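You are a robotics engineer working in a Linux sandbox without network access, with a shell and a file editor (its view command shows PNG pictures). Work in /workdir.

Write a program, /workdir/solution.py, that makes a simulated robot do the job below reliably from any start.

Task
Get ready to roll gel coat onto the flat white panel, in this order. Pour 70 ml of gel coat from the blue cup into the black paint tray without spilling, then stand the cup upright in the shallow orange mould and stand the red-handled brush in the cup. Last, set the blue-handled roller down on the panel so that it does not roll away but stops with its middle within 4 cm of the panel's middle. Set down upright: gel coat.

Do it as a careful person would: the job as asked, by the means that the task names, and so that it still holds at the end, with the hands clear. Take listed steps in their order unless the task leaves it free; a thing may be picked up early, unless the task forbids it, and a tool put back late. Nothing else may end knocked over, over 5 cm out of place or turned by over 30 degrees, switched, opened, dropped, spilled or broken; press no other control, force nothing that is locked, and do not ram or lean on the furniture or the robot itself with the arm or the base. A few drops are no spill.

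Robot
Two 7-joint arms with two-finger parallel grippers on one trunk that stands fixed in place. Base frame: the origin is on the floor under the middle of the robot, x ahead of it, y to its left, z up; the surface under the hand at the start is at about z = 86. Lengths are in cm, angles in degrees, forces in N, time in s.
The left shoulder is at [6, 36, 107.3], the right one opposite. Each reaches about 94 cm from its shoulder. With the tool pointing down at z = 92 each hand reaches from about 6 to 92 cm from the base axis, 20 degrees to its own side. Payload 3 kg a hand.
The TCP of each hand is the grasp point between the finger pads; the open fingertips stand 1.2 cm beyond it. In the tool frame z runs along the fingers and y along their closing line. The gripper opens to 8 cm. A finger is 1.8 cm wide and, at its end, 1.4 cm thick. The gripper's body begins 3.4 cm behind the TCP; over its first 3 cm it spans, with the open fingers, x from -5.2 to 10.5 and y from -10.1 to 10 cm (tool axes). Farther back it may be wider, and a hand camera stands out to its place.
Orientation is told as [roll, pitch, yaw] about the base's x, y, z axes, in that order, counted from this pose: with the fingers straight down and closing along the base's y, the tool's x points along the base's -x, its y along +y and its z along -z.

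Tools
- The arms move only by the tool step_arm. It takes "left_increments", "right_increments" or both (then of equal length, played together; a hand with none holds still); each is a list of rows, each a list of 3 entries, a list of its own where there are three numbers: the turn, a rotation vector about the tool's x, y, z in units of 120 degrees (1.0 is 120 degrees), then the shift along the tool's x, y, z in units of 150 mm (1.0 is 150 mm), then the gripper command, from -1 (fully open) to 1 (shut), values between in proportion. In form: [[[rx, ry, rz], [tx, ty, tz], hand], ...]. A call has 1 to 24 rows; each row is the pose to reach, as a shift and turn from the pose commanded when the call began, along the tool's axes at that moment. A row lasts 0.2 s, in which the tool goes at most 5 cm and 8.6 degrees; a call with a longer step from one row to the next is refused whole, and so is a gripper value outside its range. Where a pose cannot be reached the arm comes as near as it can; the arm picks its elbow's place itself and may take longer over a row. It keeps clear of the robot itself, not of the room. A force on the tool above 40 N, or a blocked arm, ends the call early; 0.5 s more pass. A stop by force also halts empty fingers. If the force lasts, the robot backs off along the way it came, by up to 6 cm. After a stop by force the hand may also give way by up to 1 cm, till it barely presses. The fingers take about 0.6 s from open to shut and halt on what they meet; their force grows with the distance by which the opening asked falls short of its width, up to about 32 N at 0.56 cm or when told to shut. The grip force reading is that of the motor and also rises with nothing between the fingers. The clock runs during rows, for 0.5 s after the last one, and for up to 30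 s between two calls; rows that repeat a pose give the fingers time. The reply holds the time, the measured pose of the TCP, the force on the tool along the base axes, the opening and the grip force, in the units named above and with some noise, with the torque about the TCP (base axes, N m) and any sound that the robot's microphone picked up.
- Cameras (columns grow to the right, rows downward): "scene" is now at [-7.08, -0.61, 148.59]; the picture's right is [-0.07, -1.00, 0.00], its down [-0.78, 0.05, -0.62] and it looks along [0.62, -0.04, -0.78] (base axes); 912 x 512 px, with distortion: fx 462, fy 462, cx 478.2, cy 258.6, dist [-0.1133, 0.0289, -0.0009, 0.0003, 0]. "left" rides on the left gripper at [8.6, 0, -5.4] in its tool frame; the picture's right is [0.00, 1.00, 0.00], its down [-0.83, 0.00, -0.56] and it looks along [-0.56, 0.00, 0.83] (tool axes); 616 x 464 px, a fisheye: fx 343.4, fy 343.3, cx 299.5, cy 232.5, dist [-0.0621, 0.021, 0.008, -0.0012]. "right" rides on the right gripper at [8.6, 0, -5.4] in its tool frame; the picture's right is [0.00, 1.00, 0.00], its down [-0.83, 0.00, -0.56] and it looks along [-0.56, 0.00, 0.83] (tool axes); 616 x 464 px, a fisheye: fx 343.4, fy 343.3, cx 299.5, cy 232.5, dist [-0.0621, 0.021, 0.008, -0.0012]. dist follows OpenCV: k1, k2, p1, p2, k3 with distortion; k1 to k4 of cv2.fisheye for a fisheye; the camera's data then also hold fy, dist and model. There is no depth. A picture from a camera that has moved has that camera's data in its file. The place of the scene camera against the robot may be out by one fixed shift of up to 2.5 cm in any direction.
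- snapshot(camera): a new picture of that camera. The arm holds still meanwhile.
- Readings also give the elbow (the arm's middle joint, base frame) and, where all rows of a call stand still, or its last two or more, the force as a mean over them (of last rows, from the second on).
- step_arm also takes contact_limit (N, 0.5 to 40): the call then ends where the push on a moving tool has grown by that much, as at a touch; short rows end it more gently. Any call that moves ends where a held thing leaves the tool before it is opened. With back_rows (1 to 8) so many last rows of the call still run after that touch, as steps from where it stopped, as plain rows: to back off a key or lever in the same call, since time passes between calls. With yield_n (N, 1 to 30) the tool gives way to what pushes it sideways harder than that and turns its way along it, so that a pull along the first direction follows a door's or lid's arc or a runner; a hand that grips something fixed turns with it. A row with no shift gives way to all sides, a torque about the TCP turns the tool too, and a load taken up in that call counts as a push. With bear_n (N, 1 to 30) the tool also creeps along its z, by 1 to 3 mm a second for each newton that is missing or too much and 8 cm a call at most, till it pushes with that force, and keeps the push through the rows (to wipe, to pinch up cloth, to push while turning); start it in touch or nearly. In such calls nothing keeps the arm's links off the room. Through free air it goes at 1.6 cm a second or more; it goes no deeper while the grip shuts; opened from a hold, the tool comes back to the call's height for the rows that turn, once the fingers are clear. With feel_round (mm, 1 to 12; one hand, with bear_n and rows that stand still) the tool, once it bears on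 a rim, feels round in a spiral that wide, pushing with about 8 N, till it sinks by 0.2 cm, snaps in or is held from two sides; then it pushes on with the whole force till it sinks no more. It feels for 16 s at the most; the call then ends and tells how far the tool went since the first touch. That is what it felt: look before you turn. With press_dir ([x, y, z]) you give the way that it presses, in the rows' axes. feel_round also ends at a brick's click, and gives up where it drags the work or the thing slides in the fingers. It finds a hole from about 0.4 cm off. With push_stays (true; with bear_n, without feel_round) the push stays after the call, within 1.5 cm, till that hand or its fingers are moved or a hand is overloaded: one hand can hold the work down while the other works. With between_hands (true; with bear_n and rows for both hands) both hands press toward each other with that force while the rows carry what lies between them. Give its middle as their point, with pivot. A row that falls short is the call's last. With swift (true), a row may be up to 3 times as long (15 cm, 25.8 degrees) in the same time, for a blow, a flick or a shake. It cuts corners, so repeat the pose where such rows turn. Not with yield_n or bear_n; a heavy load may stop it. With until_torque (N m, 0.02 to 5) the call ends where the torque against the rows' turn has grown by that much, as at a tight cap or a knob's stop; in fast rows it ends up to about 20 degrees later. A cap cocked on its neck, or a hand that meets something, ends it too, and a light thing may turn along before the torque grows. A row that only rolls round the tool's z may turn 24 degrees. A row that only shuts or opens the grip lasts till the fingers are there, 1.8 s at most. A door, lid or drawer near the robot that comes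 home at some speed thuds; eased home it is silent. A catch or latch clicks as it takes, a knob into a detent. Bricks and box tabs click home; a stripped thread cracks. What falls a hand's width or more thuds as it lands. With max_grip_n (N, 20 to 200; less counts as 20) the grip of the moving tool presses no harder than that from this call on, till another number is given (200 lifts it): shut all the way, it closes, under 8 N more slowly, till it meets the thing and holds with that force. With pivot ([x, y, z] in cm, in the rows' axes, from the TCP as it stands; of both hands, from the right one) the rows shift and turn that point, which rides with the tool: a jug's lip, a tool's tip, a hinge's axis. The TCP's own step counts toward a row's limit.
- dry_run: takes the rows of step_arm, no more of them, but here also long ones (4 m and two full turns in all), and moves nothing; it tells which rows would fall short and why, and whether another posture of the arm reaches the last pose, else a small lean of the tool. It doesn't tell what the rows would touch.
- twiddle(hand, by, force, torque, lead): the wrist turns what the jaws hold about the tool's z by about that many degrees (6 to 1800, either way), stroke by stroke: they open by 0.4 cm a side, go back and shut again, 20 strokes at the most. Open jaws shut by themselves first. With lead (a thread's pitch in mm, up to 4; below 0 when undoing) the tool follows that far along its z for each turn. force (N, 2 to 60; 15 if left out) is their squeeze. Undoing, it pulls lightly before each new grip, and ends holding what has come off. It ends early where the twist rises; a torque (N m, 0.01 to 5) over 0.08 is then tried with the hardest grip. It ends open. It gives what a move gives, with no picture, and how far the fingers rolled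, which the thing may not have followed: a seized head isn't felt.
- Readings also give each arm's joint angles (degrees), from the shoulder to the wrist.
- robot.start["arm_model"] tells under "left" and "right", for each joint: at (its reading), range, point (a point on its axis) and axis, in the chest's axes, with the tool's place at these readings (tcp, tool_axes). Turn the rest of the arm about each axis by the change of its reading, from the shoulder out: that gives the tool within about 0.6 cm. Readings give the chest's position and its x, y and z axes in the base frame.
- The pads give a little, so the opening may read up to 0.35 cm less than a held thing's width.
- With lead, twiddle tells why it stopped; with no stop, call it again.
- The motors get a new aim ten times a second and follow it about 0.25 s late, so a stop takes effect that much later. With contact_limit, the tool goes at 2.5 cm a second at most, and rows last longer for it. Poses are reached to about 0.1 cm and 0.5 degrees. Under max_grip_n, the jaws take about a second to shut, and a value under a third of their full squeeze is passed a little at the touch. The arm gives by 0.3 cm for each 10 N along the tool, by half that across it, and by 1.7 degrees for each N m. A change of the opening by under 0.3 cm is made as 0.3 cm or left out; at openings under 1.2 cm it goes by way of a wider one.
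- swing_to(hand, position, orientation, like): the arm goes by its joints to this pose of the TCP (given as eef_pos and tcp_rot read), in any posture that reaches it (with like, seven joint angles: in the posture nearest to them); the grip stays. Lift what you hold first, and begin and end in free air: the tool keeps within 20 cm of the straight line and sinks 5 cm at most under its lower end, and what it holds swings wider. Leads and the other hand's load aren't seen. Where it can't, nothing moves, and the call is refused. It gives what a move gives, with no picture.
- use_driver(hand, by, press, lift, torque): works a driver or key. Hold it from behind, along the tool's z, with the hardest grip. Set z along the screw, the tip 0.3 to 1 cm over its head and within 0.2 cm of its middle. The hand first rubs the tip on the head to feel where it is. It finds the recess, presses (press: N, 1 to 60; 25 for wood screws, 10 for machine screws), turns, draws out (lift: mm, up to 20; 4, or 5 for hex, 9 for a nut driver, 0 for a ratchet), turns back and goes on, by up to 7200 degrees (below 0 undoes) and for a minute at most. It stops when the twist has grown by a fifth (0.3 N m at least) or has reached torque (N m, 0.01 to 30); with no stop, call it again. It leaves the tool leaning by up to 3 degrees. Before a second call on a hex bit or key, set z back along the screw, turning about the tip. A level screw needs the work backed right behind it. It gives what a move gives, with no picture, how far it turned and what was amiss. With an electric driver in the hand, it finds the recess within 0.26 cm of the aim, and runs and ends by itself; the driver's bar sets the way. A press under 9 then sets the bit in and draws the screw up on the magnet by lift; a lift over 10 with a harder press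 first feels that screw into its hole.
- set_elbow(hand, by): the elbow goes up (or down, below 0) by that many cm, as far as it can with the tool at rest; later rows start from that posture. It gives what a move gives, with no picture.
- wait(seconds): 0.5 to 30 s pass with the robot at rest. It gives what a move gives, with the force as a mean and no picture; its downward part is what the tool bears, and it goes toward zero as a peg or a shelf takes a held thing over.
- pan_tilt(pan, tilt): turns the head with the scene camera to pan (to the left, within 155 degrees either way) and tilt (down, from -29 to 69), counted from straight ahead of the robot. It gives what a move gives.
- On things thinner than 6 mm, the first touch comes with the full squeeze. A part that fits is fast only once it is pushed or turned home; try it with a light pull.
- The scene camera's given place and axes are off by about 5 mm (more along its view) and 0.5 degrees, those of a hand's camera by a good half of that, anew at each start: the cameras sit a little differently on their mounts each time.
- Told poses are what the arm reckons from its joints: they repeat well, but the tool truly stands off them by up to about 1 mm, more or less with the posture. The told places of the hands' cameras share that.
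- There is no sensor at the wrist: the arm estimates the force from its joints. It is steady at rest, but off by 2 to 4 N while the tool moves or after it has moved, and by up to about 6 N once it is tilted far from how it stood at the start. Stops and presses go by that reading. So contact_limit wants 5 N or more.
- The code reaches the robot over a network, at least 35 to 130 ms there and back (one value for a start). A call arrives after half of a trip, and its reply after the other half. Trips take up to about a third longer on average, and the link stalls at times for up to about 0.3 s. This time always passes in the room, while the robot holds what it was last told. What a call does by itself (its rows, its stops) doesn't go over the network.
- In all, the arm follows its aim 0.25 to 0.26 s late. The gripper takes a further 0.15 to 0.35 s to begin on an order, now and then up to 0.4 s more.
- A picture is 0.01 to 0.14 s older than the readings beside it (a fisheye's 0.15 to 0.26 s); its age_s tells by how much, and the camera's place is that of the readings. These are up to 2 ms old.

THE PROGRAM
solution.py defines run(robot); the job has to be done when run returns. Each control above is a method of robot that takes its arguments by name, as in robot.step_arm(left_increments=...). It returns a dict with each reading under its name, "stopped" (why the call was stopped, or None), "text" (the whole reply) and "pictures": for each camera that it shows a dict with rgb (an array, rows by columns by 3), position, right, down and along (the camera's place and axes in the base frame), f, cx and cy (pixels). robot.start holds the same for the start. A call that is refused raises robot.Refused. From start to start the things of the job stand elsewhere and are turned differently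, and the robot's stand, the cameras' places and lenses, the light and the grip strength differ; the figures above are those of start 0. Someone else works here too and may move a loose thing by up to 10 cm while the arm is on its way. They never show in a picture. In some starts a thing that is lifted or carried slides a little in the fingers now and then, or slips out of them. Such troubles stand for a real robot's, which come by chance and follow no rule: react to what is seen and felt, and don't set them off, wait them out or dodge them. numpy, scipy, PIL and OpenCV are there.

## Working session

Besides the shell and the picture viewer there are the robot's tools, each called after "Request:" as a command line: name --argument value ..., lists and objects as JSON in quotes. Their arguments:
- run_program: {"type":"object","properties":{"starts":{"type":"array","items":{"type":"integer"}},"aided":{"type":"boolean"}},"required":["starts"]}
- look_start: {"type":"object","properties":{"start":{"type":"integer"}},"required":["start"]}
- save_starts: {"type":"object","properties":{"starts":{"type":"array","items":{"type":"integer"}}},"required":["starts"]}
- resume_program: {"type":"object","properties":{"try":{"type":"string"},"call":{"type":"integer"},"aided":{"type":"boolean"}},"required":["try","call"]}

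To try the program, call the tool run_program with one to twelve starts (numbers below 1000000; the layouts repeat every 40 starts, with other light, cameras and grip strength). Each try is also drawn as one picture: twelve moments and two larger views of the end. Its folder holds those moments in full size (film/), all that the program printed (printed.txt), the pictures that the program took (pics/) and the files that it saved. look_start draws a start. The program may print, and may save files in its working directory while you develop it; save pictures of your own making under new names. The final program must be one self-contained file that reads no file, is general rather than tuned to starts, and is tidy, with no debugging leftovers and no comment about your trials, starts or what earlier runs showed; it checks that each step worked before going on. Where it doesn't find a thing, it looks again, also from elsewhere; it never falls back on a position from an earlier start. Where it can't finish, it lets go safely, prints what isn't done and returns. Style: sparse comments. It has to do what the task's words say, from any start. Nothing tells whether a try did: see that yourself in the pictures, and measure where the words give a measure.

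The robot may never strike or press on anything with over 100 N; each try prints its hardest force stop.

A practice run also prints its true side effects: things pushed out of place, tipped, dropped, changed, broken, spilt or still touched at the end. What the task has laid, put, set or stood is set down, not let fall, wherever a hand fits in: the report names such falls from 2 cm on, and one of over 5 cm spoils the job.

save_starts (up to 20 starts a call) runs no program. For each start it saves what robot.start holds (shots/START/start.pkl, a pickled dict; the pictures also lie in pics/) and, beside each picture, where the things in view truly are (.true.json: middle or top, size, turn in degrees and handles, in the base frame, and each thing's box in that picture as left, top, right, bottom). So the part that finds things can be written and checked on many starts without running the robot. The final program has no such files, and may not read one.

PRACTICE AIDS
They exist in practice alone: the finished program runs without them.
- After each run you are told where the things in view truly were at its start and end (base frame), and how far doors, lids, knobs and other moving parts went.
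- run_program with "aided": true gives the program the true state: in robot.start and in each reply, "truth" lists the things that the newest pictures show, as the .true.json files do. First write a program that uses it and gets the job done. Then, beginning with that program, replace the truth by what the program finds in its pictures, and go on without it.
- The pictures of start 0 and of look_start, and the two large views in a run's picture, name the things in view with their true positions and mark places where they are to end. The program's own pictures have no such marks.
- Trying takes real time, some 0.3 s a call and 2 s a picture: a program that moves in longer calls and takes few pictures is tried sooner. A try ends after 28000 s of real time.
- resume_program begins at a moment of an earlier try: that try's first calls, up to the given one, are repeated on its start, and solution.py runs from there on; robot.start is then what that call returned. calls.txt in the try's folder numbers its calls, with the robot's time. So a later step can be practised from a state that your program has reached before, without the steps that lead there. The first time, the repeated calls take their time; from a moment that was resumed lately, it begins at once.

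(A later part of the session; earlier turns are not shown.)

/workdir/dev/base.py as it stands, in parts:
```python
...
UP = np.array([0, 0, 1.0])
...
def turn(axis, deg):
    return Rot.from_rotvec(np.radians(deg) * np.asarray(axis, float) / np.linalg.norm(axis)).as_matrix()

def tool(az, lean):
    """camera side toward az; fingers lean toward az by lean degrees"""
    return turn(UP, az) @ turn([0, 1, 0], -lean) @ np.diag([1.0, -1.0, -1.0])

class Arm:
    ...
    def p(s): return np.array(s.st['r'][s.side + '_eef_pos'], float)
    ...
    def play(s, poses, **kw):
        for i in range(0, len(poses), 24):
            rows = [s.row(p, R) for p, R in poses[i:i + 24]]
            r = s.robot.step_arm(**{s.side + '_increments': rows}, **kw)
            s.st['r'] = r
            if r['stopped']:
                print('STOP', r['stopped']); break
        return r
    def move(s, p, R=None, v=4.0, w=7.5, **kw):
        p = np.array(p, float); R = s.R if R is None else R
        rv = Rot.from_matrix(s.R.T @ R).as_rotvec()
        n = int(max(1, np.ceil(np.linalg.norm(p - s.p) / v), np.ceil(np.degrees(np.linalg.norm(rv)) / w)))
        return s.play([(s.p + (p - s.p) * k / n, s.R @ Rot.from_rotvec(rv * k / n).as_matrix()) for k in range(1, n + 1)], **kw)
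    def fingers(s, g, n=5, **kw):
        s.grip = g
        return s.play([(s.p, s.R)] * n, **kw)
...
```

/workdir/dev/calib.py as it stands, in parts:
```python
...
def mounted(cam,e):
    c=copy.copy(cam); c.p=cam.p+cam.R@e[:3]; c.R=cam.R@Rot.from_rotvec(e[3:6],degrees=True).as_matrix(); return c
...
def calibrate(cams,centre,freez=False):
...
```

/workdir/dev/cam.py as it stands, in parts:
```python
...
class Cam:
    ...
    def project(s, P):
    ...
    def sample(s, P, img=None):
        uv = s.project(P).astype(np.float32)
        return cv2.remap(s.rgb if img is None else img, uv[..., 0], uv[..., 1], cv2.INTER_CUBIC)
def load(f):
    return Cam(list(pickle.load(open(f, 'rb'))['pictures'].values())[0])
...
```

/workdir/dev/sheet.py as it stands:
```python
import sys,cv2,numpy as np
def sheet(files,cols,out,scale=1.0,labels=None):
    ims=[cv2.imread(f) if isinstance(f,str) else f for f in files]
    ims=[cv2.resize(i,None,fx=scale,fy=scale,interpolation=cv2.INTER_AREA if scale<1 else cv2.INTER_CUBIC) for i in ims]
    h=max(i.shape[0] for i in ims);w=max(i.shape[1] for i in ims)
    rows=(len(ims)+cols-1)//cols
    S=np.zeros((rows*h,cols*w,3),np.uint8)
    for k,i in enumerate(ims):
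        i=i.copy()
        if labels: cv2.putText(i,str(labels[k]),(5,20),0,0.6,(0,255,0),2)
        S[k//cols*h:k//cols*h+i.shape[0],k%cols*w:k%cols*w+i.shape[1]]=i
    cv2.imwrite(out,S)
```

Request:
run_program --starts '[0]' --aided true

```text
start 0: the program ran to its end; ended at 168 s after 113 calls; force stops 0; side effects: none; picture: runs/005_start0/film.png
truly, at the start (base frame, cm): gel coat cup middle [50.6, 17.1, 91.0], turned 160.0 degrees; paint tray middle [45.7, -4.9, 89.2], turned 173.0 degrees; mould top [59.4, 35.1, 86.6], turned 177.0 degrees; laminating brush middle [34.0, 32.5, 86.8], turned -91.0 degrees; resin roller middle [57.5, -49.1, 87.2], turned -26.0 degrees; fibreglass panel middle [76.3, -1.8, 86.6], turned 165.0 degrees; hatch mould middle [59.4, 35.1, 87.3], turned 177.0 degrees; fume fan vanes middle [98.4, -7.1, 112.5], turned to 0.0 degrees (shut 0.0, open 180.0); mixing cup middle [84.5, 39.0, 91.0], turned -90.0 degrees; resin jug middle [83.3, 53.0, 93.2], turned 100.0 degrees; mixing cup middle [86.5, 29.0, 91.0], turned -90.0 degrees
truly, at the end (base frame, cm): gel coat cup middle [50.3, 17.5, 91.0], turned 164.0 degrees; paint tray middle [45.7, -4.9, 89.2], turned 173.0 degrees; mould top [59.4, 35.1, 86.6], turned 177.0 degrees; laminating brush middle [34.0, 32.5, 86.8], turned -91.0 degrees; resin roller middle [57.5, -49.1, 87.2], turned -26.0 degrees; fibreglass panel middle [76.3, -1.8, 86.6], turned 165.0 degrees; hatch mould middle [59.4, 35.1, 87.3], turned 177.0 degrees; mixing cup middle [86.5, 29.0, 91.0], turned -90.0 degrees; mixing cup middle [84.5, 39.0, 91.0], turned -90.0 degrees; roller drum middle [68.3, -54.9, 87.2], turned to 0.9 degrees (shut 0.0, open 360.0); wax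 tin middle [95.5, 9.0, 87.5], turned -90.0 degrees; black cable middle [85.5, -44.9, 86.4]
truly, parts that move: fume fan vanes turns from 0 (shut) to 180 (open) degrees: 0 at the start, 0 to 0 on the way, 0 at the end; roller drum turns from 0 (shut) to 360 (open) degrees: 0.9 at the start, 0.9 to 0.9 on the way, 0.9 at the end; fume fan speed dial turns from 0 (shut) to 120 (open) degrees: 0 at the start, 0 to 0 on the way, 0 at the end
01 0.1 [14.6, 19.3, 12.6, 110.6, -11.1, 85.5, -7.7] [([50.6, 17.1, 91.0], 0)] []
grip 21.1 [50.72, 17.02, 94.56] [0.0, 35.1, -39.9] [2.1, 1.3, 0.0] [-0.07, 0.24, 0.17] 7.17 18.7 [14.5, 19.1, 12.6, 110.8, -11.1, 85.3, -7.8] [([50.6, 17.1, 91.0], 0)] []
lift 23.6 [50.73, 17.0, 106.54] [0.0, 34.9, -39.9] [2.0, 0.9, -3.2] [0.03, 0.41, -0.06] 7.08 18.8 [14.4, 11.7, 13.1, 102.7, -9.5, 100.2, -10.6] [([50.5, 17.3, 103.0], 1)] []
over 27.6 [56.76, -3.84, 104.99] [0.1, 35.0, -40.2] [2.6, 1.5, -2.0] [-0.04, 0.24, 0.14] 7.08 18.9 [34.6, 59.7, 13.7, 27.0, -11.5, 128.9, 0.7] [([56.5, -3.6, 101.5], 1)] []
30 35.5 [58.33, -8.64, 102.83] [-0.2, 5.3, -40.1] [1.6, 2.0, -1.7] [-0.25, 0.08, 0.08] 7.08 19.5 [24.0, 32.2, 21.7, 80.4, -11.3, 75.0, 6.5] [([59.5, -9.5, 99.6], 30)] []
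45 48.9 [58.12, -8.34, 101.97] [0.2, -10.2, -39.8] [1.9, 1.3, -1.2] [-0.08, 0.3, 0.04] 7.08 18.6 [20.8, 22.6, 22.2, 100.2, -11.5, 49.0, 7.7] [([59.9, -9.7, 99.2], 45)] []
50 61.1 [58.04, -8.37, 101.65] [-0.2, -14.8, -40.2] [0.9, 0.5, -1.6] [0.13, -0.01, -0.04] 7.08 19.1 [19.9, 20.8, 22.4, 104.9, -11.4, 41.4, 7.3] [([59.9, -9.9, 99.1], 49)] []
55 73.4 [57.84, -8.22, 101.29] [0.3, -20.1, -40.0] [1.1, -0.2, -1.8] [0.06, -0.03, 0.06] 7.08 18.7 [20.0, 19.0, 21.7, 110.2, -13.0, 32.6, 9.2] [([59.9, -9.9, 98.9], 55)] []
60 85.9 [57.66, -8.08, 101.53] [-0.3, -25.1, -39.7] [0.7, -0.9, -1.7] [0.21, 0.05, 0.05] 7.08 19.2 [19.4, 17.3, 21.5, 114.4, -13.3, 24.8, 9.7] [([59.9, -9.9, 99.4], 59)] []
63 98.0 [57.65, -8.04, 101.73] [0.1, -27.9, -39.9] [1.7, 0.4, -1.4] [0.1, 0.16, 0.07] 7.08 18.5 [19.9, 16.6, 20.7, 116.3, -14.8, 20.7, 11.0] [([59.9, -9.8, 99.7], 62)] []
66 110.1 [57.51, -7.87, 101.88] [-0.1, -30.9, -40.2] [1.7, -0.5, -0.7] [0.25, 0.22, 0.07] 7.08 18.6 [19.6, 15.9, 20.5, 118.6, -15.3, 16.0, 11.2] [([59.8, -9.8, 100.0], 65)] []
69 122.2 [57.31, -7.8, 102.02] [0.2, -34.2, -39.9] [2.7, -0.7, -1.8] [0.19, 0.15, -0.09] 7.08 18.3 [21.2, 15.2, 18.2, 120.7, -18.3, 11.1, 14.5] [([59.7, -9.7, 100.3], 68)] []
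72 134.3 [57.28, -7.63, 102.13] [0.1, -37.0, -40.3] [2.2, -0.1, -0.2] [0.3, 0.1, 0.05] 7.08 19.0 [21.9, 14.9, 16.8, 122.4, -20.0, 6.7, 15.6] [([59.7, -9.6, 100.6], 70)] []
back 147.5 [58.43, -8.44, 104.02] [-0.7, 24.5, -40.4] [4.5, 3.8, -1.0] [-0.47, 0.38, 0.22] 7.06 19.1 [35.1, 58.1, 15.3, 30.9, -11.0, 116.3, 3.2] [([58.5, -8.5, 100.5], 8)] []
down 155.7 [50.69, 17.03, 94.65] [-0.3, 34.9, -39.9] [1.5, 0.1, 0.1] [-0.02, 0.09, 0.04] 7.06 19.4 [19.0, 18.7, 7.6, 110.9, -9.5, 85.0, -9.0] [([50.3, 17.4, 91.1], 2)] []
```

```bash
cd /workdir; python3 -c "
import sys,pickle; sys.path.insert(0,'dev')
from sheet import *; from cam import *
D='runs/005_start0/'
N=['c1','c1b','t60a','t63a','t63c','t66a','t72a','t72c','r66a','r66b','r72b','rback']
sheet([load(D+n+'.pkl').rgb[:,:,::-1].copy() for n in N],3,'dev/a.png',1.0,N)
"
```

```text
(no output)
```

View /workdir/dev/a.png

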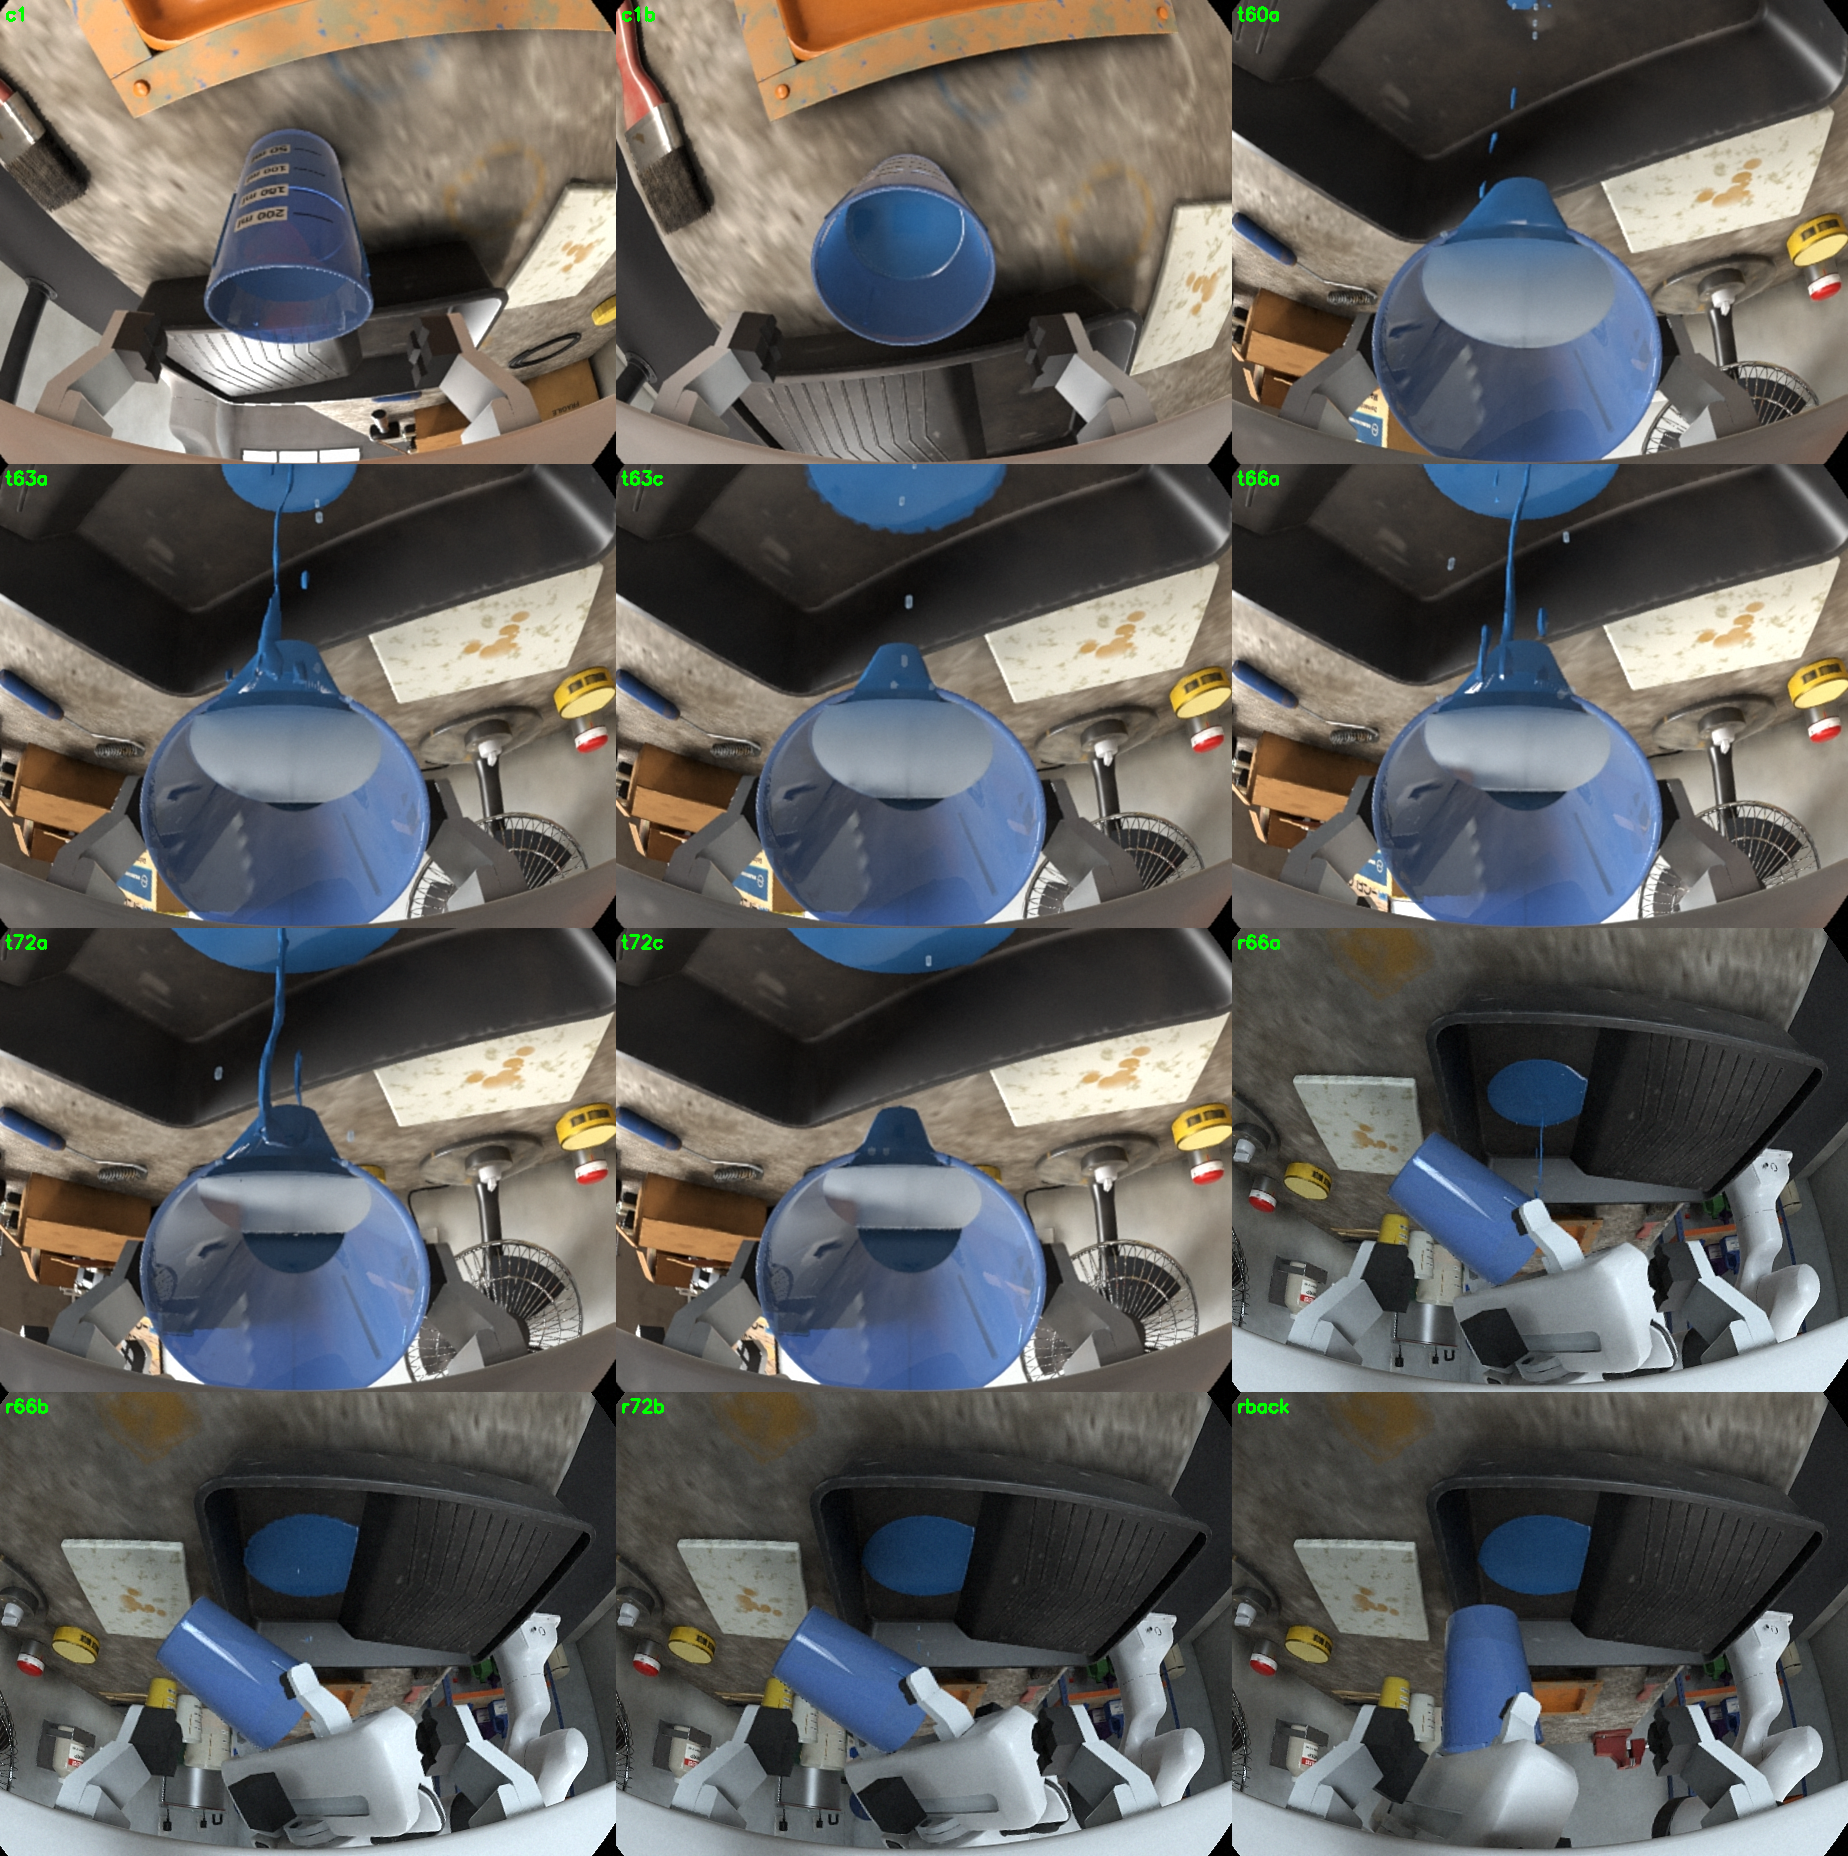

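```bash
cd /workdir; cat > dev/cupgeo.py <<'E'
import sys; sys.path.insert(0,'dev')
from calib import *
from sheet import *
from scipy.ndimage import map_coordinates, gaussian_filter1d
D='runs/005_start0/'
C={n:load(D+n+'.pkl') for n in ['c0','c1','c1b','c2','pre0','pre1','at','e1','e2','e3','end','lift','over','back']}
e=calibrate([C[n] for n in ['c0','c1','c1b','c2','pre0','pre1','e1','e3']],[50,17])
e2=calibrate([C[n] for n in ['c0','c1','c1b','c2','pre0','pre1','e1','e3']],[50,17],True)
pickle.dump((e,e2),open('dev/e0.pkl','wb'))
E
python3 dev/cupgeo.py
cat > dev/cupgeo2.py <<'E'
import sys; sys.path.insert(0,'dev')
from calib import *
from sheet import *
from scipy.ndimage import map_coordinates, gaussian_filter1d
D='runs/005_start0/'
C={n:load(D+n+'.pkl') for n in ['c0','c1','c1b','c2','pre0','pre1','at','e1','e2','e3','end','lift','over','back']}
def edges(cam,P,w,feat):
    uv=cam.project(P); t=np.gradient(uv,axis=0); n=np.stack([t[:,1],-t[:,0]],1); n/=np.linalg.norm(n,axis=1)[:,None]
    n*=np.sign(((uv-uv.mean(0))*n).sum(1))[:,None]
    s=np.arange(-w,w+.01,.25); q=uv[:,None]+n[:,None]*s[None,:,None]
    L=np.log(cam.rgb.astype(float)+6)
    pr=np.stack([map_coordinates(L[...,c],[q[...,1],q[...,0]],order=1) for c in range(3)],-1)
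    pr=gaussian_filter1d(pr,1,axis=0,mode='wrap'); g=gaussian_filter1d(pr,3,axis=1,order=1)
    g=feat(g); k=g.argmax(1); ok=(uv[:,1]<440)&(uv[:,1]>5)
    return q[np.arange(len(k)),k],n,ok
A=np.radians(np.arange(0,360,2.)); 
def circ(c,r): return np.array(c)+r*np.stack([np.cos(A),np.sin(A),0*A],1)
rimf=lambda g: g[...,0]-g[...,2]
liqf=lambda g: g[...,0]-g[...,1]
def fit(cams,x,feat,ws):
    for w in ws:
        E=[edges(c,circ(x[:3],x[3]),w,feat) for c in cams]
        f=lambda x: np.concatenate([((c.project(circ(x[:3],x[3]))-q)*n).sum(1)[ok] for c,(q,n,ok) in zip(cams,E)])
        r=least_squares(f,x,loss='cauchy',f_scale=.5); x=r.x
    print(np.round(x,3),np.median(abs(r.fun)).round(2)); return x
for e in pickle.load(open('dev/e0.pkl','rb')):
    M={n:mounted(c,e) for n,c in C.items()}
    x=fit([M[n] for n in ['c0','c1b','c2','pre0','pre1','at']],np.array([50.6,17.1,96,3.6]),rimf,(10,5,3))
    y=fit([M[n] for n in ['c2','pre0','pre1','at']],np.array([50.6,17.1,91.6,3.1]),liqf,(10,5,3))
    x2=fit([M[n] for n in ['e1','e3','end']],np.array([50.3,17.5,96,3.6]),rimf,(10,5,3))
    y2=fit([M[n] for n in ['e3','end']],np.array([50.3,17.5,89,2.9]),liqf,(10,5,3))
c=M['c1']; 
ims=[]
for n,xx in (('c1',x),('e2',x2)):
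  a,h=np.meshgrid(np.radians(np.arange(10,130,.25)),np.arange(10.5,-0.5,-0.0125)); r=2.8+0.08*h
  im=M[n].sample(np.stack([xx[0]+r*np.cos(a),xx[1]+r*np.sin(a),xx[2]-10+h],-1))[:,:,::-1].copy()
  for k in range(11): cv2.line(im,(0,int((10.5-k)*80)),(40,int((10.5-k)*80)),(0,255,0)); cv2.line(im,(260,int((10.5-k)*80)),(270,int((10.5-k)*80)),(0,255,0)); cv2.putText(im,str(k),(0,int((10.5-k)*80)),0,.5,(0,255,0))
  ims.append(im)
c=M['c1']; d=x[:3]-c.p; d[2]=0; d/=np.linalg.norm(d); ey=np.cross([0,0,1],d)
u,h=np.meshgrid(np.arange(-4.5,4.5,.0125),np.arange(10.5,-0.5,-0.0125))
im=c.sample(x[:3]+u[...,None]*ey+(h-10)[...,None]*np.array([0,0,1]))[:,:,::-1].copy()
for k in range(11):
  for j in range(-4,5): cv2.circle(im,(int((j+4.5)*80),int((10.5-k)*80)),1,(0,255,0),-1)
ims.append(im)
sheet(ims,3,'dev/a.png')
E
python3 dev/cupgeo2.py
```

```text
[64, 130, 196, 99, 50, 111, 108, 143, 90, 61, 25, 139, 65, 102, 49, 14, 233, 57, 161, 70, 101, 187, 93, 52, 200, 14, 85, 62]
[ 0.337  0.354  0.149 -0.107  0.477 -0.438  0.   ] med 0.05940630251810752 [0.009 0.006 0.01  0.013 0.017 0.019 1.   ]
[64, 130, 196, 99, 50, 111, 108, 143, 90, 61, 25, 139, 65, 102, 49, 14, 233, 57, 161, 70, 101, 187, 93, 52, 200, 14, 85, 62]
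[ 0.353  0.358  0.141 -0.117  0.455 -0.417  0.019] med 0.059735951187391834 [0.01  0.007 0.01  0.013 0.018 0.019 0.006]
[50.631 17.082 96.165  3.643] 0.65
[50.56  17.205 91.592  2.955] 0.84
[50.283 17.483 96.113  3.654] 0.48
[50.236 17.543 90.044  2.632] 0.48
[50.642 17.083 96.178  3.641] 0.7
[50.65  17.137 91.607  2.882] 0.74
[50.296 17.486 96.139  3.65 ] 0.49
[50.25  17.544 90.07   2.629] 0.46
```

View /workdir/dev/a.png

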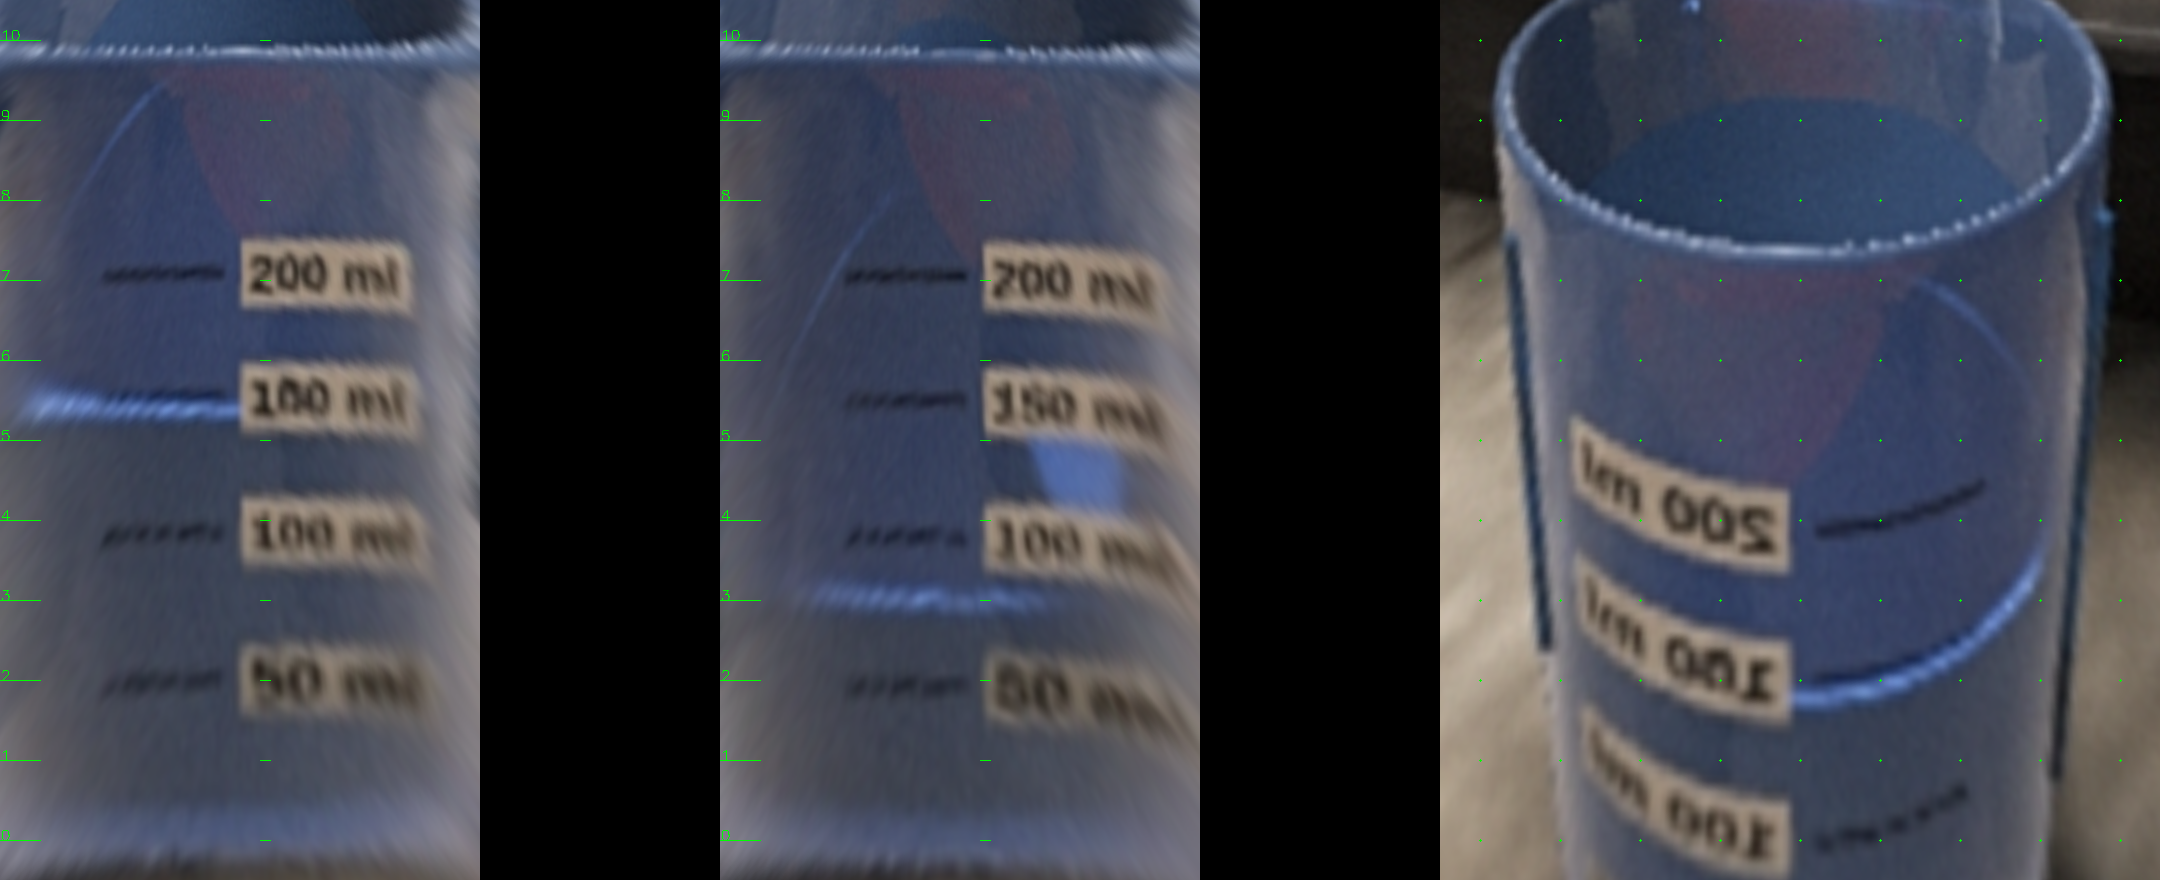

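```bash
cd /workdir; cat > dev/e4.py <<'E'
def run(robot):
    st = {'r': robot.start}
    L, A = Arm(robot, 'left', st), Arm(robot, 'right', st)
    A.fingers(1.0, 5)
    def probe(az, lean, roll, xy, z0):
        R = tool(az, lean) @ turn([1, 0, 0], roll)
        A.move([A.p[0], A.p[1], 104]); A.move([xy[0], xy[1], 104], R); A.move([xy[0], xy[1], z0], R)
        r = A.move([xy[0], xy[1], 85], R, v=0.5, contact_limit=6)
        n = A.R.T @ -UP
        print(az, lean, roll, 'n', np.round(n, 3), 'support', round(A.p[2] - 86, 2), r['right_contact_force'], r['stopped'] and r['stopped'][:50])
    probe(180, 0, 0, (40, -40), 90)
    for lean in (-20, -35): probe(180, lean, 0, (42, -38), 93)
    for roll in (25, 35, 50, -25, -35): probe(180, 0, roll, (40, -40), 93)
    for lean in (45, 55, 65): probe(180, lean, 0, (32, -38), 92)
    probe(180, 30, 25, (34, -40), 93)
    probe(180, 30, -25, (34, -40), 93)
    A.fingers(-1.0, 5)
    probe(180, 0, 12, (40, -40), 91)
    probe(180, 30, 0, (36, -40), 90)
    A.move([A.p[0], A.p[1], 104])
E
sed -i "s/print('STOP', r\['stopped'\]); break/break/" dev/base.py; cat dev/base.py dev/e4.py > solution.py
```

```text
(no output)
```

Request:
run_program --starts '[0]' --aided true

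```text
start 0: the program crashed; ended at 36 s after 19 calls; force stops 2, the hardest at 40 N; side effects: none; picture: runs/006_start0/film.png
truly, at the start (base frame, cm): gel coat cup middle [50.6, 17.1, 91.0], turned 160.0 degrees; paint tray middle [45.7, -4.9, 89.2], turned 173.0 degrees; mould top [59.4, 35.1, 86.6], turned 177.0 degrees; laminating brush middle [34.0, 32.5, 86.8], turned -91.0 degrees; resin roller middle [57.5, -49.1, 87.2], turned -26.0 degrees; fibreglass panel middle [76.3, -1.8, 86.6], turned 165.0 degrees; hatch mould middle [59.4, 35.1, 87.3], turned 177.0 degrees; fume fan vanes middle [98.4, -7.1, 112.5], turned to 0.0 degrees (shut 0.0, open 180.0); mixing cup middle [84.5, 39.0, 91.0], turned -90.0 degrees; resin jug middle [83.3, 53.0, 93.2], turned 100.0 degrees; mixing cup middle [86.5, 29.0, 91.0], turned -90.0 degrees
truly, at the end (base frame, cm): gel coat cup middle [50.6, 17.1, 91.0], turned 160.0 degrees; paint tray middle [45.7, -4.9, 89.2], turned 173.0 degrees; mould top [59.4, 35.1, 86.6], turned 177.0 degrees; laminating brush middle [34.0, 32.5, 86.8], turned -91.0 degrees; resin roller middle [57.5, -49.1, 87.2], turned -26.0 degrees; fibreglass panel middle [76.3, -1.8, 86.6], turned 165.0 degrees; hatch mould middle [59.4, 35.1, 87.3], turned 177.0 degrees; roller drum middle [68.3, -54.9, 87.2], turned to 0.9 degrees (shut 0.0, open 360.0); left carton flap middle [69.1, -70.0, 99.0], turned to 200.2 degrees (shut 0.0, open 190.0); mixing cup middle [84.5, 39.0, 91.0], turned -90.0 degrees; resin jug middle [83.3, 53.0, 93.2], turned 100.0 degrees; mixing cup middle [86.5, 29.0, 91.0], turned -90.0 degrees
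truly, parts that move: fume fan vanes turns from 0 (shut) to 180 (open) degrees: 0 at the start, 0 to 0 on the way, 0 at the end; fume fan speed dial turns from 0 (shut) to 120 (open) degrees: 0 at the start, 0 to 0 on the way, 0 at the end; roller drum turns from 0 (shut) to 360 (open) degrees: 0.9 at the start, 0.9 to 0.9 on the way, 0.9 at the end; left carton flap turns from 0 (shut) to 190 (open) degrees: 200.2 at the start, 200.2 to 200.2 on the way, 200.2 at the end
180 0 0 n [0. 0. 1.] support 1.2 [0.1, 0.8, 0.3] stopped in row 8 (right hand): the force on the to
180 -20 0 n [0.34 0.   0.94] support 1.46 [1.3, 0.3, 1.2] stopped in row 14 (right hand): the force on the t
180 -35 0 n [0.572 0.    0.82 ] support 1.61 [1.1, -0.7, 2.1] stopped in row 4 (right hand): the force on the to
Traceback (most recent call last):
  File "solution.py", line 63, in run
    for roll in (25, 35, 50, -25, -35): probe(180, 0, roll, (40, -40), 93)
                                        ~~~~~^^^^^^^^^^^^^^^^^^^^^^^^^^^^^
  File "solution.py", line 58, in probe
    r = A.move([xy[0], xy[1], 85], R, v=0.5, contact_limit=6)
  File "solution.py", line 42, in move
    return s.play([(s.p + (p - s.p) * k / n, s.R @ Rot.from_rotvec(rv * k / n).as_matrix()) for k in range(1, n + 1)], **kw)
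           ~~~~~~^^^^^^^^^^^^^^^^^^^^^^^^^^^^^^^^^^^^^^^^^^^^^^^^^^^^^^^^^^^^^^^^^^^^^^^^^^^^^^^^^^^^^^^^^^^^^^^^^^^^^^^^^^^
  File "solution.py", line 33, in play
    r = s.robot.step_arm(**{s.side + '_increments': rows}, **kw)
Refused: row 1 steps farther than a row can; nothing moved
```

```bash
cd /workdir; cat runs/006_start0/calls.txt; ls runs/006_start0/film; python3 -c "
import sys,glob; sys.path.insert(0,'dev')
from sheet import *
F=sorted(glob.glob('runs/006_start0/film/*.png'))
print(cv2.imread(F[0]).shape)
sheet([F[5],F[8],F[9],F[11]],2,'dev/a.png',0.8)
"
```

```text
1 2.3 s step_arm
2 4.1 s step_arm
3 6.4 s step_arm
4 7.8 s step_arm
5 10.0 s step_arm
6 11.6 s step_arm
7 12.9 s step_arm
8 14.2 s step_arm
9 17.5 s step_arm
10 19.3 s step_arm
11 20.6 s step_arm
12 21.6 s step_arm
13 27.1 s step_arm
14 28.4 s step_arm
15 31.3 s step_arm
16 32.3 s step_arm
17 33.1 s step_arm
18 36.0 s step_arm
00_0s.png
01_6s.png
02_6s.png
03_12s.png
04_12s.png
05_18s.png
06_18s.png
07_27s.png
08_27s.png
09_32s.png
10_32s.png
11_36s.png
(400, 640, 3)
```

View /workdir/dev/a.png

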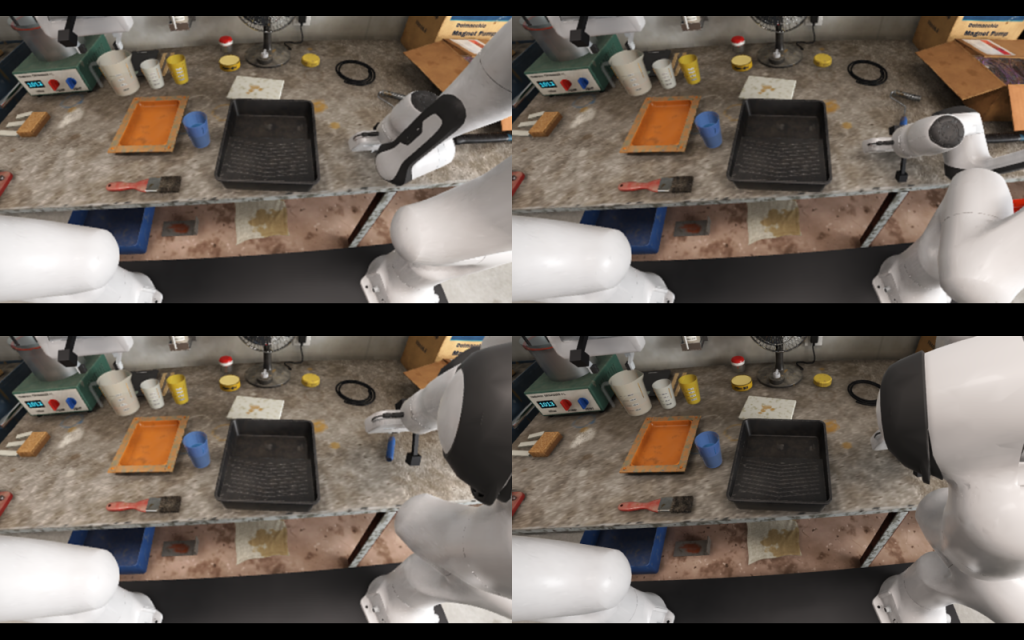

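```bash
cd /workdir; python3 - <<'E'
s=open('dev/base.py').read()
s=s.replace("            if r['stopped']:\n","            if VERBOSE: print(r['clock'], len(rows), np.round(poses[min(i + 23, len(poses) - 1)][0], 1), r[s.side + '_eef_pos'], r[s.side + '_tcp_rot'], r[s.side + '_joint angles'], r[s.side + '_elbow'], r[s.side + '_contact_force'], r['stopped'])\n            if r['stopped']:\n")
s=s.replace("UP = np","VERBOSE = True\nUP = np")
open('dev/base.py','w').write(s)
E
cat dev/base.py dev/e4.py > solution.py
```

```text
(no output)
```

Request:
run_program --starts '[0]' --aided true

```text
start 0: the program crashed; ended at 23 s after 14 calls; force stops 2, the hardest at 40 N; side effects: none; picture: runs/007_start0/film.png
truly, at the start (base frame, cm): gel coat cup middle [50.6, 17.1, 91.0], turned 160.0 degrees; paint tray middle [45.7, -4.9, 89.2], turned 173.0 degrees; mould top [59.4, 35.1, 86.6], turned 177.0 degrees; laminating brush middle [34.0, 32.5, 86.8], turned -91.0 degrees; resin roller middle [57.5, -49.1, 87.2], turned -26.0 degrees; fibreglass panel middle [76.3, -1.8, 86.6], turned 165.0 degrees; hatch mould middle [59.4, 35.1, 87.3], turned 177.0 degrees; fume fan vanes middle [98.4, -7.1, 112.5], turned to 0.0 degrees (shut 0.0, open 180.0); mixing cup middle [84.5, 39.0, 91.0], turned -90.0 degrees; resin jug middle [83.3, 53.0, 93.2], turned 100.0 degrees; mixing cup middle [86.5, 29.0, 91.0], turned -90.0 degrees
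truly, at the end (base frame, cm): gel coat cup middle [50.6, 17.1, 91.0], turned 160.0 degrees; paint tray middle [45.7, -4.9, 89.2], turned 173.0 degrees; mould top [59.4, 35.1, 86.6], turned 177.0 degrees; laminating brush middle [34.0, 32.5, 86.8], turned -91.0 degrees; resin roller middle [59.4, -45.4, 87.2], turned -42.0 degrees; fibreglass panel middle [76.3, -1.8, 86.6], turned 165.0 degrees; hatch mould middle [59.4, 35.1, 87.3], turned 177.0 degrees; roller drum middle [68.2, -53.9, 87.2], turned to -13.3 degrees (shut 0.0, open 360.0); left carton flap middle [69.1, -70.0, 99.0], turned to 200.2 degrees (shut 0.0, open 190.0); mixing cup middle [84.5, 39.0, 91.0], turned -90.0 degrees; resin jug middle [83.3, 53.0, 93.2], turned 100.0 degrees; mixing cup middle [86.5, 29.0, 91.0], turned -90.0 degrees
truly, parts that move: fume fan vanes turns from 0 (shut) to 180 (open) degrees: 0 at the start, 0 to 0 on the way, 0 at the end; fume fan speed dial turns from 0 (shut) to 120 (open) degrees: 0 at the start, 0 to 0 on the way, 0 at the end; roller drum turns from 0 (shut) to 360 (open) degrees: 0.9 at the start, -13.3 to 0.9 on the way, -13.3 at the end; left carton flap turns from 0 (shut) to 190 (open) degrees: 200.2 at the start, 200.2 to 200.2 on the way, 200.2 at the end
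95, 104.02] [0.0, -19.5, -0.1] [2.8, -42.7, -7.5, 167.9, -6.8, 35.2, 1.5] [-9.29, -37.8, 136.09] [0.1, -0.5, 0.0] None
14.1 3 [ 42. -38.  93.] [42.06, -37.99, 92.9] [-0.1, -20.3, 0.1] [9.0, -22.3, -21.0, 173.7, -27.5, 8.2, 14.6] [1.72, -39.7, 139.51] [0.2, 0.6, 1.3] None
17.2 16 [ 42. -38.  85.] [42.04, -37.97, 87.45] [-0.1, -20.2, 0.2] [-8.5, -6.0, -4.0, 173.1, -29.6, -7.9, 17.3] [10.8, -37.31, 139.62] [0.9, 0.3, 0.0] stopped in row 13 (right hand): the force on the tool passed its limit at 40 N (the readings are from after the stop); the commanded pose is now the measured one
180 -20 0 n [0.345 0.002 0.938] support 1.45 [0.9, 0.3, 0.0] stopped in row 13 (right hand): the force on the t
19.1 5 [ 42. -38. 104.] [42.02, -38.05, 103.98] [-0.1, -20.3, 0.2] [15.8, -45.0, -23.1, 167.4, -25.1, 36.9, 13.7] [-9.51, -43.7, 134.99] [1.2, -0.6, -0.2] None
20.4 2 [ 42. -38. 104.] [42.02, -38.03, 103.99] [0.3, -34.8, -0.1] [20.8, -51.9, -37.9, 173.4, -56.6, 24.9, 32.9] [-11.68, -48.1, 131.89] [2.4, -1.2, 1.2] None
21.4 3 [ 42. -38.  93.] [42.01, -38.0, 100.18] [0.1, -35.1, 0.0] [21.4, -43.6, -44.2, 173.6, -72.1, 16.6, 43.7] [-8.21, -47.72, 134.29] [2.1, -0.3, 1.4] None
22.3 24 [ 42.  -38.   88.4] [42.02, -38.01, 100.2] [0.1, -35.1, 0.0] [21.4, -43.6, -44.2, 173.6, -72.0, 16.7, 43.6] [-8.21, -47.81, 134.21] [2.0, -0.3, 1.5] None
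Traceback (most recent call last):
  File "solution.py", line 64, in run
    for lean in (-20, -35): probe(180, lean, 0, (42, -38), 93)
                            ~~~~~^^^^^^^^^^^^^^^^^^^^^^^^^^^^^
  File "solution.py", line 60, in probe
    r = A.move([xy[0], xy[1], 85], R, v=0.5, contact_limit=6)
  File "solution.py", line 44, in move
    return s.play([(s.p + (p - s.p) * k / n, s.R @ Rot.from_rotvec(rv * k / n).as_matrix()) for k in range(1, n + 1)], **kw)
           ~~~~~~^^^^^^^^^^^^^^^^^^^^^^^^^^^^^^^^^^^^^^^^^^^^^^^^^^^^^^^^^^^^^^^^^^^^^^^^^^^^^^^^^^^^^^^^^^^^^^^^^^^^^^^^^^^
  File "solution.py", line 34, in play
    r = s.robot.step_arm(**{s.side + '_increments': rows}, **kw)
Refused: row 1 steps farther than a row can; nothing moved
```

```bash
cd /workdir; cat $(ls -d runs/* | tail -1)/printed.txt | head -24
```

```text
2.3 5 [ 58.4 -13.9 124. ] [58.37, -13.89, 124.02] [0.0, 0.1, 0.0] [17.9, 1.9, 5.1, 91.3, -0.2, 86.9, 23.0] [14.6, -32.5, 138.6] [0.4, 0.0, -0.1] None
4.1 6 [ 58.4 -13.9 104. ] [58.36, -13.91, 104.0] [0.0, 0.1, 0.0] [17.6, 5.3, 5.4, 116.6, -0.6, 58.2, 23.3] [16.31, -31.92, 138.02] [0.0, 0.6, -0.2] None
6.4 8 [ 40. -40. 104.] [39.95, -39.99, 103.9] [0.2, 0.0, 0.0] [3.3, -35.9, -9.9, 157.2, -6.6, 58.5, -1.3] [-5.89, -38.11, 137.7] [0.1, -0.2, -0.1] None
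7.8 4 [ 40. -40.  90.] [40.03, -40.03, 90.12] [0.0, 0.1, 0.0] [3.7, -16.3, -12.1, 165.9, -6.7, 30.4, -2.0] [4.99, -37.79, 139.89] [-0.7, -0.1, 0.1] None
10.0 11 [ 40. -40.  85.] [40.06, -40.03, 87.23] [0.0, 0.0, 0.0] [4.4, -10.2, -12.6, 166.5, -5.6, 23.7, -2.9] [8.39, -37.61, 139.81] [0.0, 0.8, 0.0] stopped in row 8 (right hand): the force on the tool passed its limit at 40 N (the readings are from after the stop); the commanded pose is now the measured one
180 0 0 n [0. 0. 1.] support 1.23 [0.0, 0.8, 0.0] stopped in row 8 (right hand): the force on the to
11.6 5 [ 40.1 -40.  104. ] [40.09, -40.06, 104.02] [0.0, -0.1, 0.0] [2.7, -35.7, -9.2, 156.9, -6.3, 58.5, -1.6] [-5.8, -37.9, 137.7] [-0.6, 0.2, -0.7] None
12.9 3 [ 42. -38. 104.] [41.97, -37.95, 104.02] [0.0, -19.5, -0.1] [2.8, -42.7, -7.5, 167.9, -6.8, 35.2, 1.5] [-9.29, -37.8, 136.09] [0.1, -0.5, 0.0] None
14.1 3 [ 42. -38.  93.] [42.06, -37.99, 92.9] [-0.1, -20.3, 0.1] [9.0, -22.3, -21.0, 173.7, -27.5, 8.2, 14.6] [1.72, -39.7, 139.51] [0.2, 0.6, 1.3] None
17.2 16 [ 42. -38.  85.] [42.04, -37.97, 87.45] [-0.1, -20.2, 0.2] [-8.5, -6.0, -4.0, 173.1, -29.6, -7.9, 17.3] [10.8, -37.31, 139.62] [0.9, 0.3, 0.0] stopped in row 13 (right hand): the force on the tool passed its limit at 40 N (the readings are from after the stop); the commanded pose is now the measured one
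180 -20 0 n [0.345 0.002 0.938] support 1.45 [0.9, 0.3, 0.0] stopped in row 13 (right hand): the force on the t
19.1 5 [ 42. -38. 104.] [42.02, -38.05, 103.98] [-0.1, -20.3, 0.2] [15.8, -45.0, -23.1, 167.4, -25.1, 36.9, 13.7] [-9.51, -43.7, 134.99] [1.2, -0.6, -0.2] None
20.4 2 [ 42. -38. 104.] [42.02, -38.03, 103.99] [0.3, -34.8, -0.1] [20.8, -51.9, -37.9, 173.4, -56.6, 24.9, 32.9] [-11.68, -48.1, 131.89] [2.4, -1.2, 1.2] None
21.4 3 [ 42. -38.  93.] [42.01, -38.0, 100.18] [0.1, -35.1, 0.0] [21.4, -43.6, -44.2, 173.6, -72.1, 16.6, 43.7] [-8.21, -47.72, 134.29] [2.1, -0.3, 1.4] None
22.3 24 [ 42.  -38.   88.4] [42.02, -38.01, 100.2] [0.1, -35.1, 0.0] [21.4, -43.6, -44.2, 173.6, -72.0, 16.7, 43.6] [-8.21, -47.81, 134.21] [2.0, -0.3, 1.5] None
Traceback (most recent call last):
  File "solution.py", line 64, in run
    for lean in (-20, -35): probe(180, lean, 0, (42, -38), 93)
                            ~~~~~^^^^^^^^^^^^^^^^^^^^^^^^^^^^^
  File "solution.py", line 60, in probe
```

```bash
cd /workdir; cat > dev/e4.py <<'E'
def run(robot):
    global VERBOSE
    VERBOSE = False
    st = {'r': robot.start}
    A = Arm(robot, 'left', st)
    A.fingers(1.0, 5)
    def probe(az, lean, roll, xy, z0):
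        R = tool(az, lean) @ turn([1, 0, 0], roll)
        A.move([A.p[0], A.p[1], 100]); A.move([xy[0], xy[1], 100], R); A.move([xy[0], xy[1], z0], R, v=1, contact_limit=6)
        for k in range(5):
            r = A.move(A.p - [0, 0, 2.0], R, v=0.1, contact_limit=6)
            if r['stopped']: break
        n = A.R.T @ -UP
        print(az, lean, roll, 'n', np.round(n, 3), 'support', round(A.p[2] - 86, 2), r['left_contact_force'], r['stopped'] and r['stopped'][30:90])
    probe(180, 0, 0, (50, 60), 88)
    probe(180, -30, 0, (56, 60), 89.5); probe(180, -42, 0, (58, 60), 91)
    for roll, z in ((25, 89), (35, 90.5), (-25, 89), (-35, 90.5)): probe(180, 0, roll, (50, 60), z)
    for lean, z in ((45, 89), (55, 89.5), (65, 90.5)): probe(180, lean, 0, (40, 58), z)
    probe(180, 30, 25, (45, 60), 91)
    probe(180, 30, -25, (45, 60), 91)
    A.fingers(-1.0, 5)
    probe(180, 0, 12, (50, 60), 89.5)
    probe(180, 30, 0, (45, 60), 88.5)
    A.move([A.p[0], A.p[1], 104])
E
cat dev/base.py dev/e4.py > solution.py
```

```text
(no output)
```

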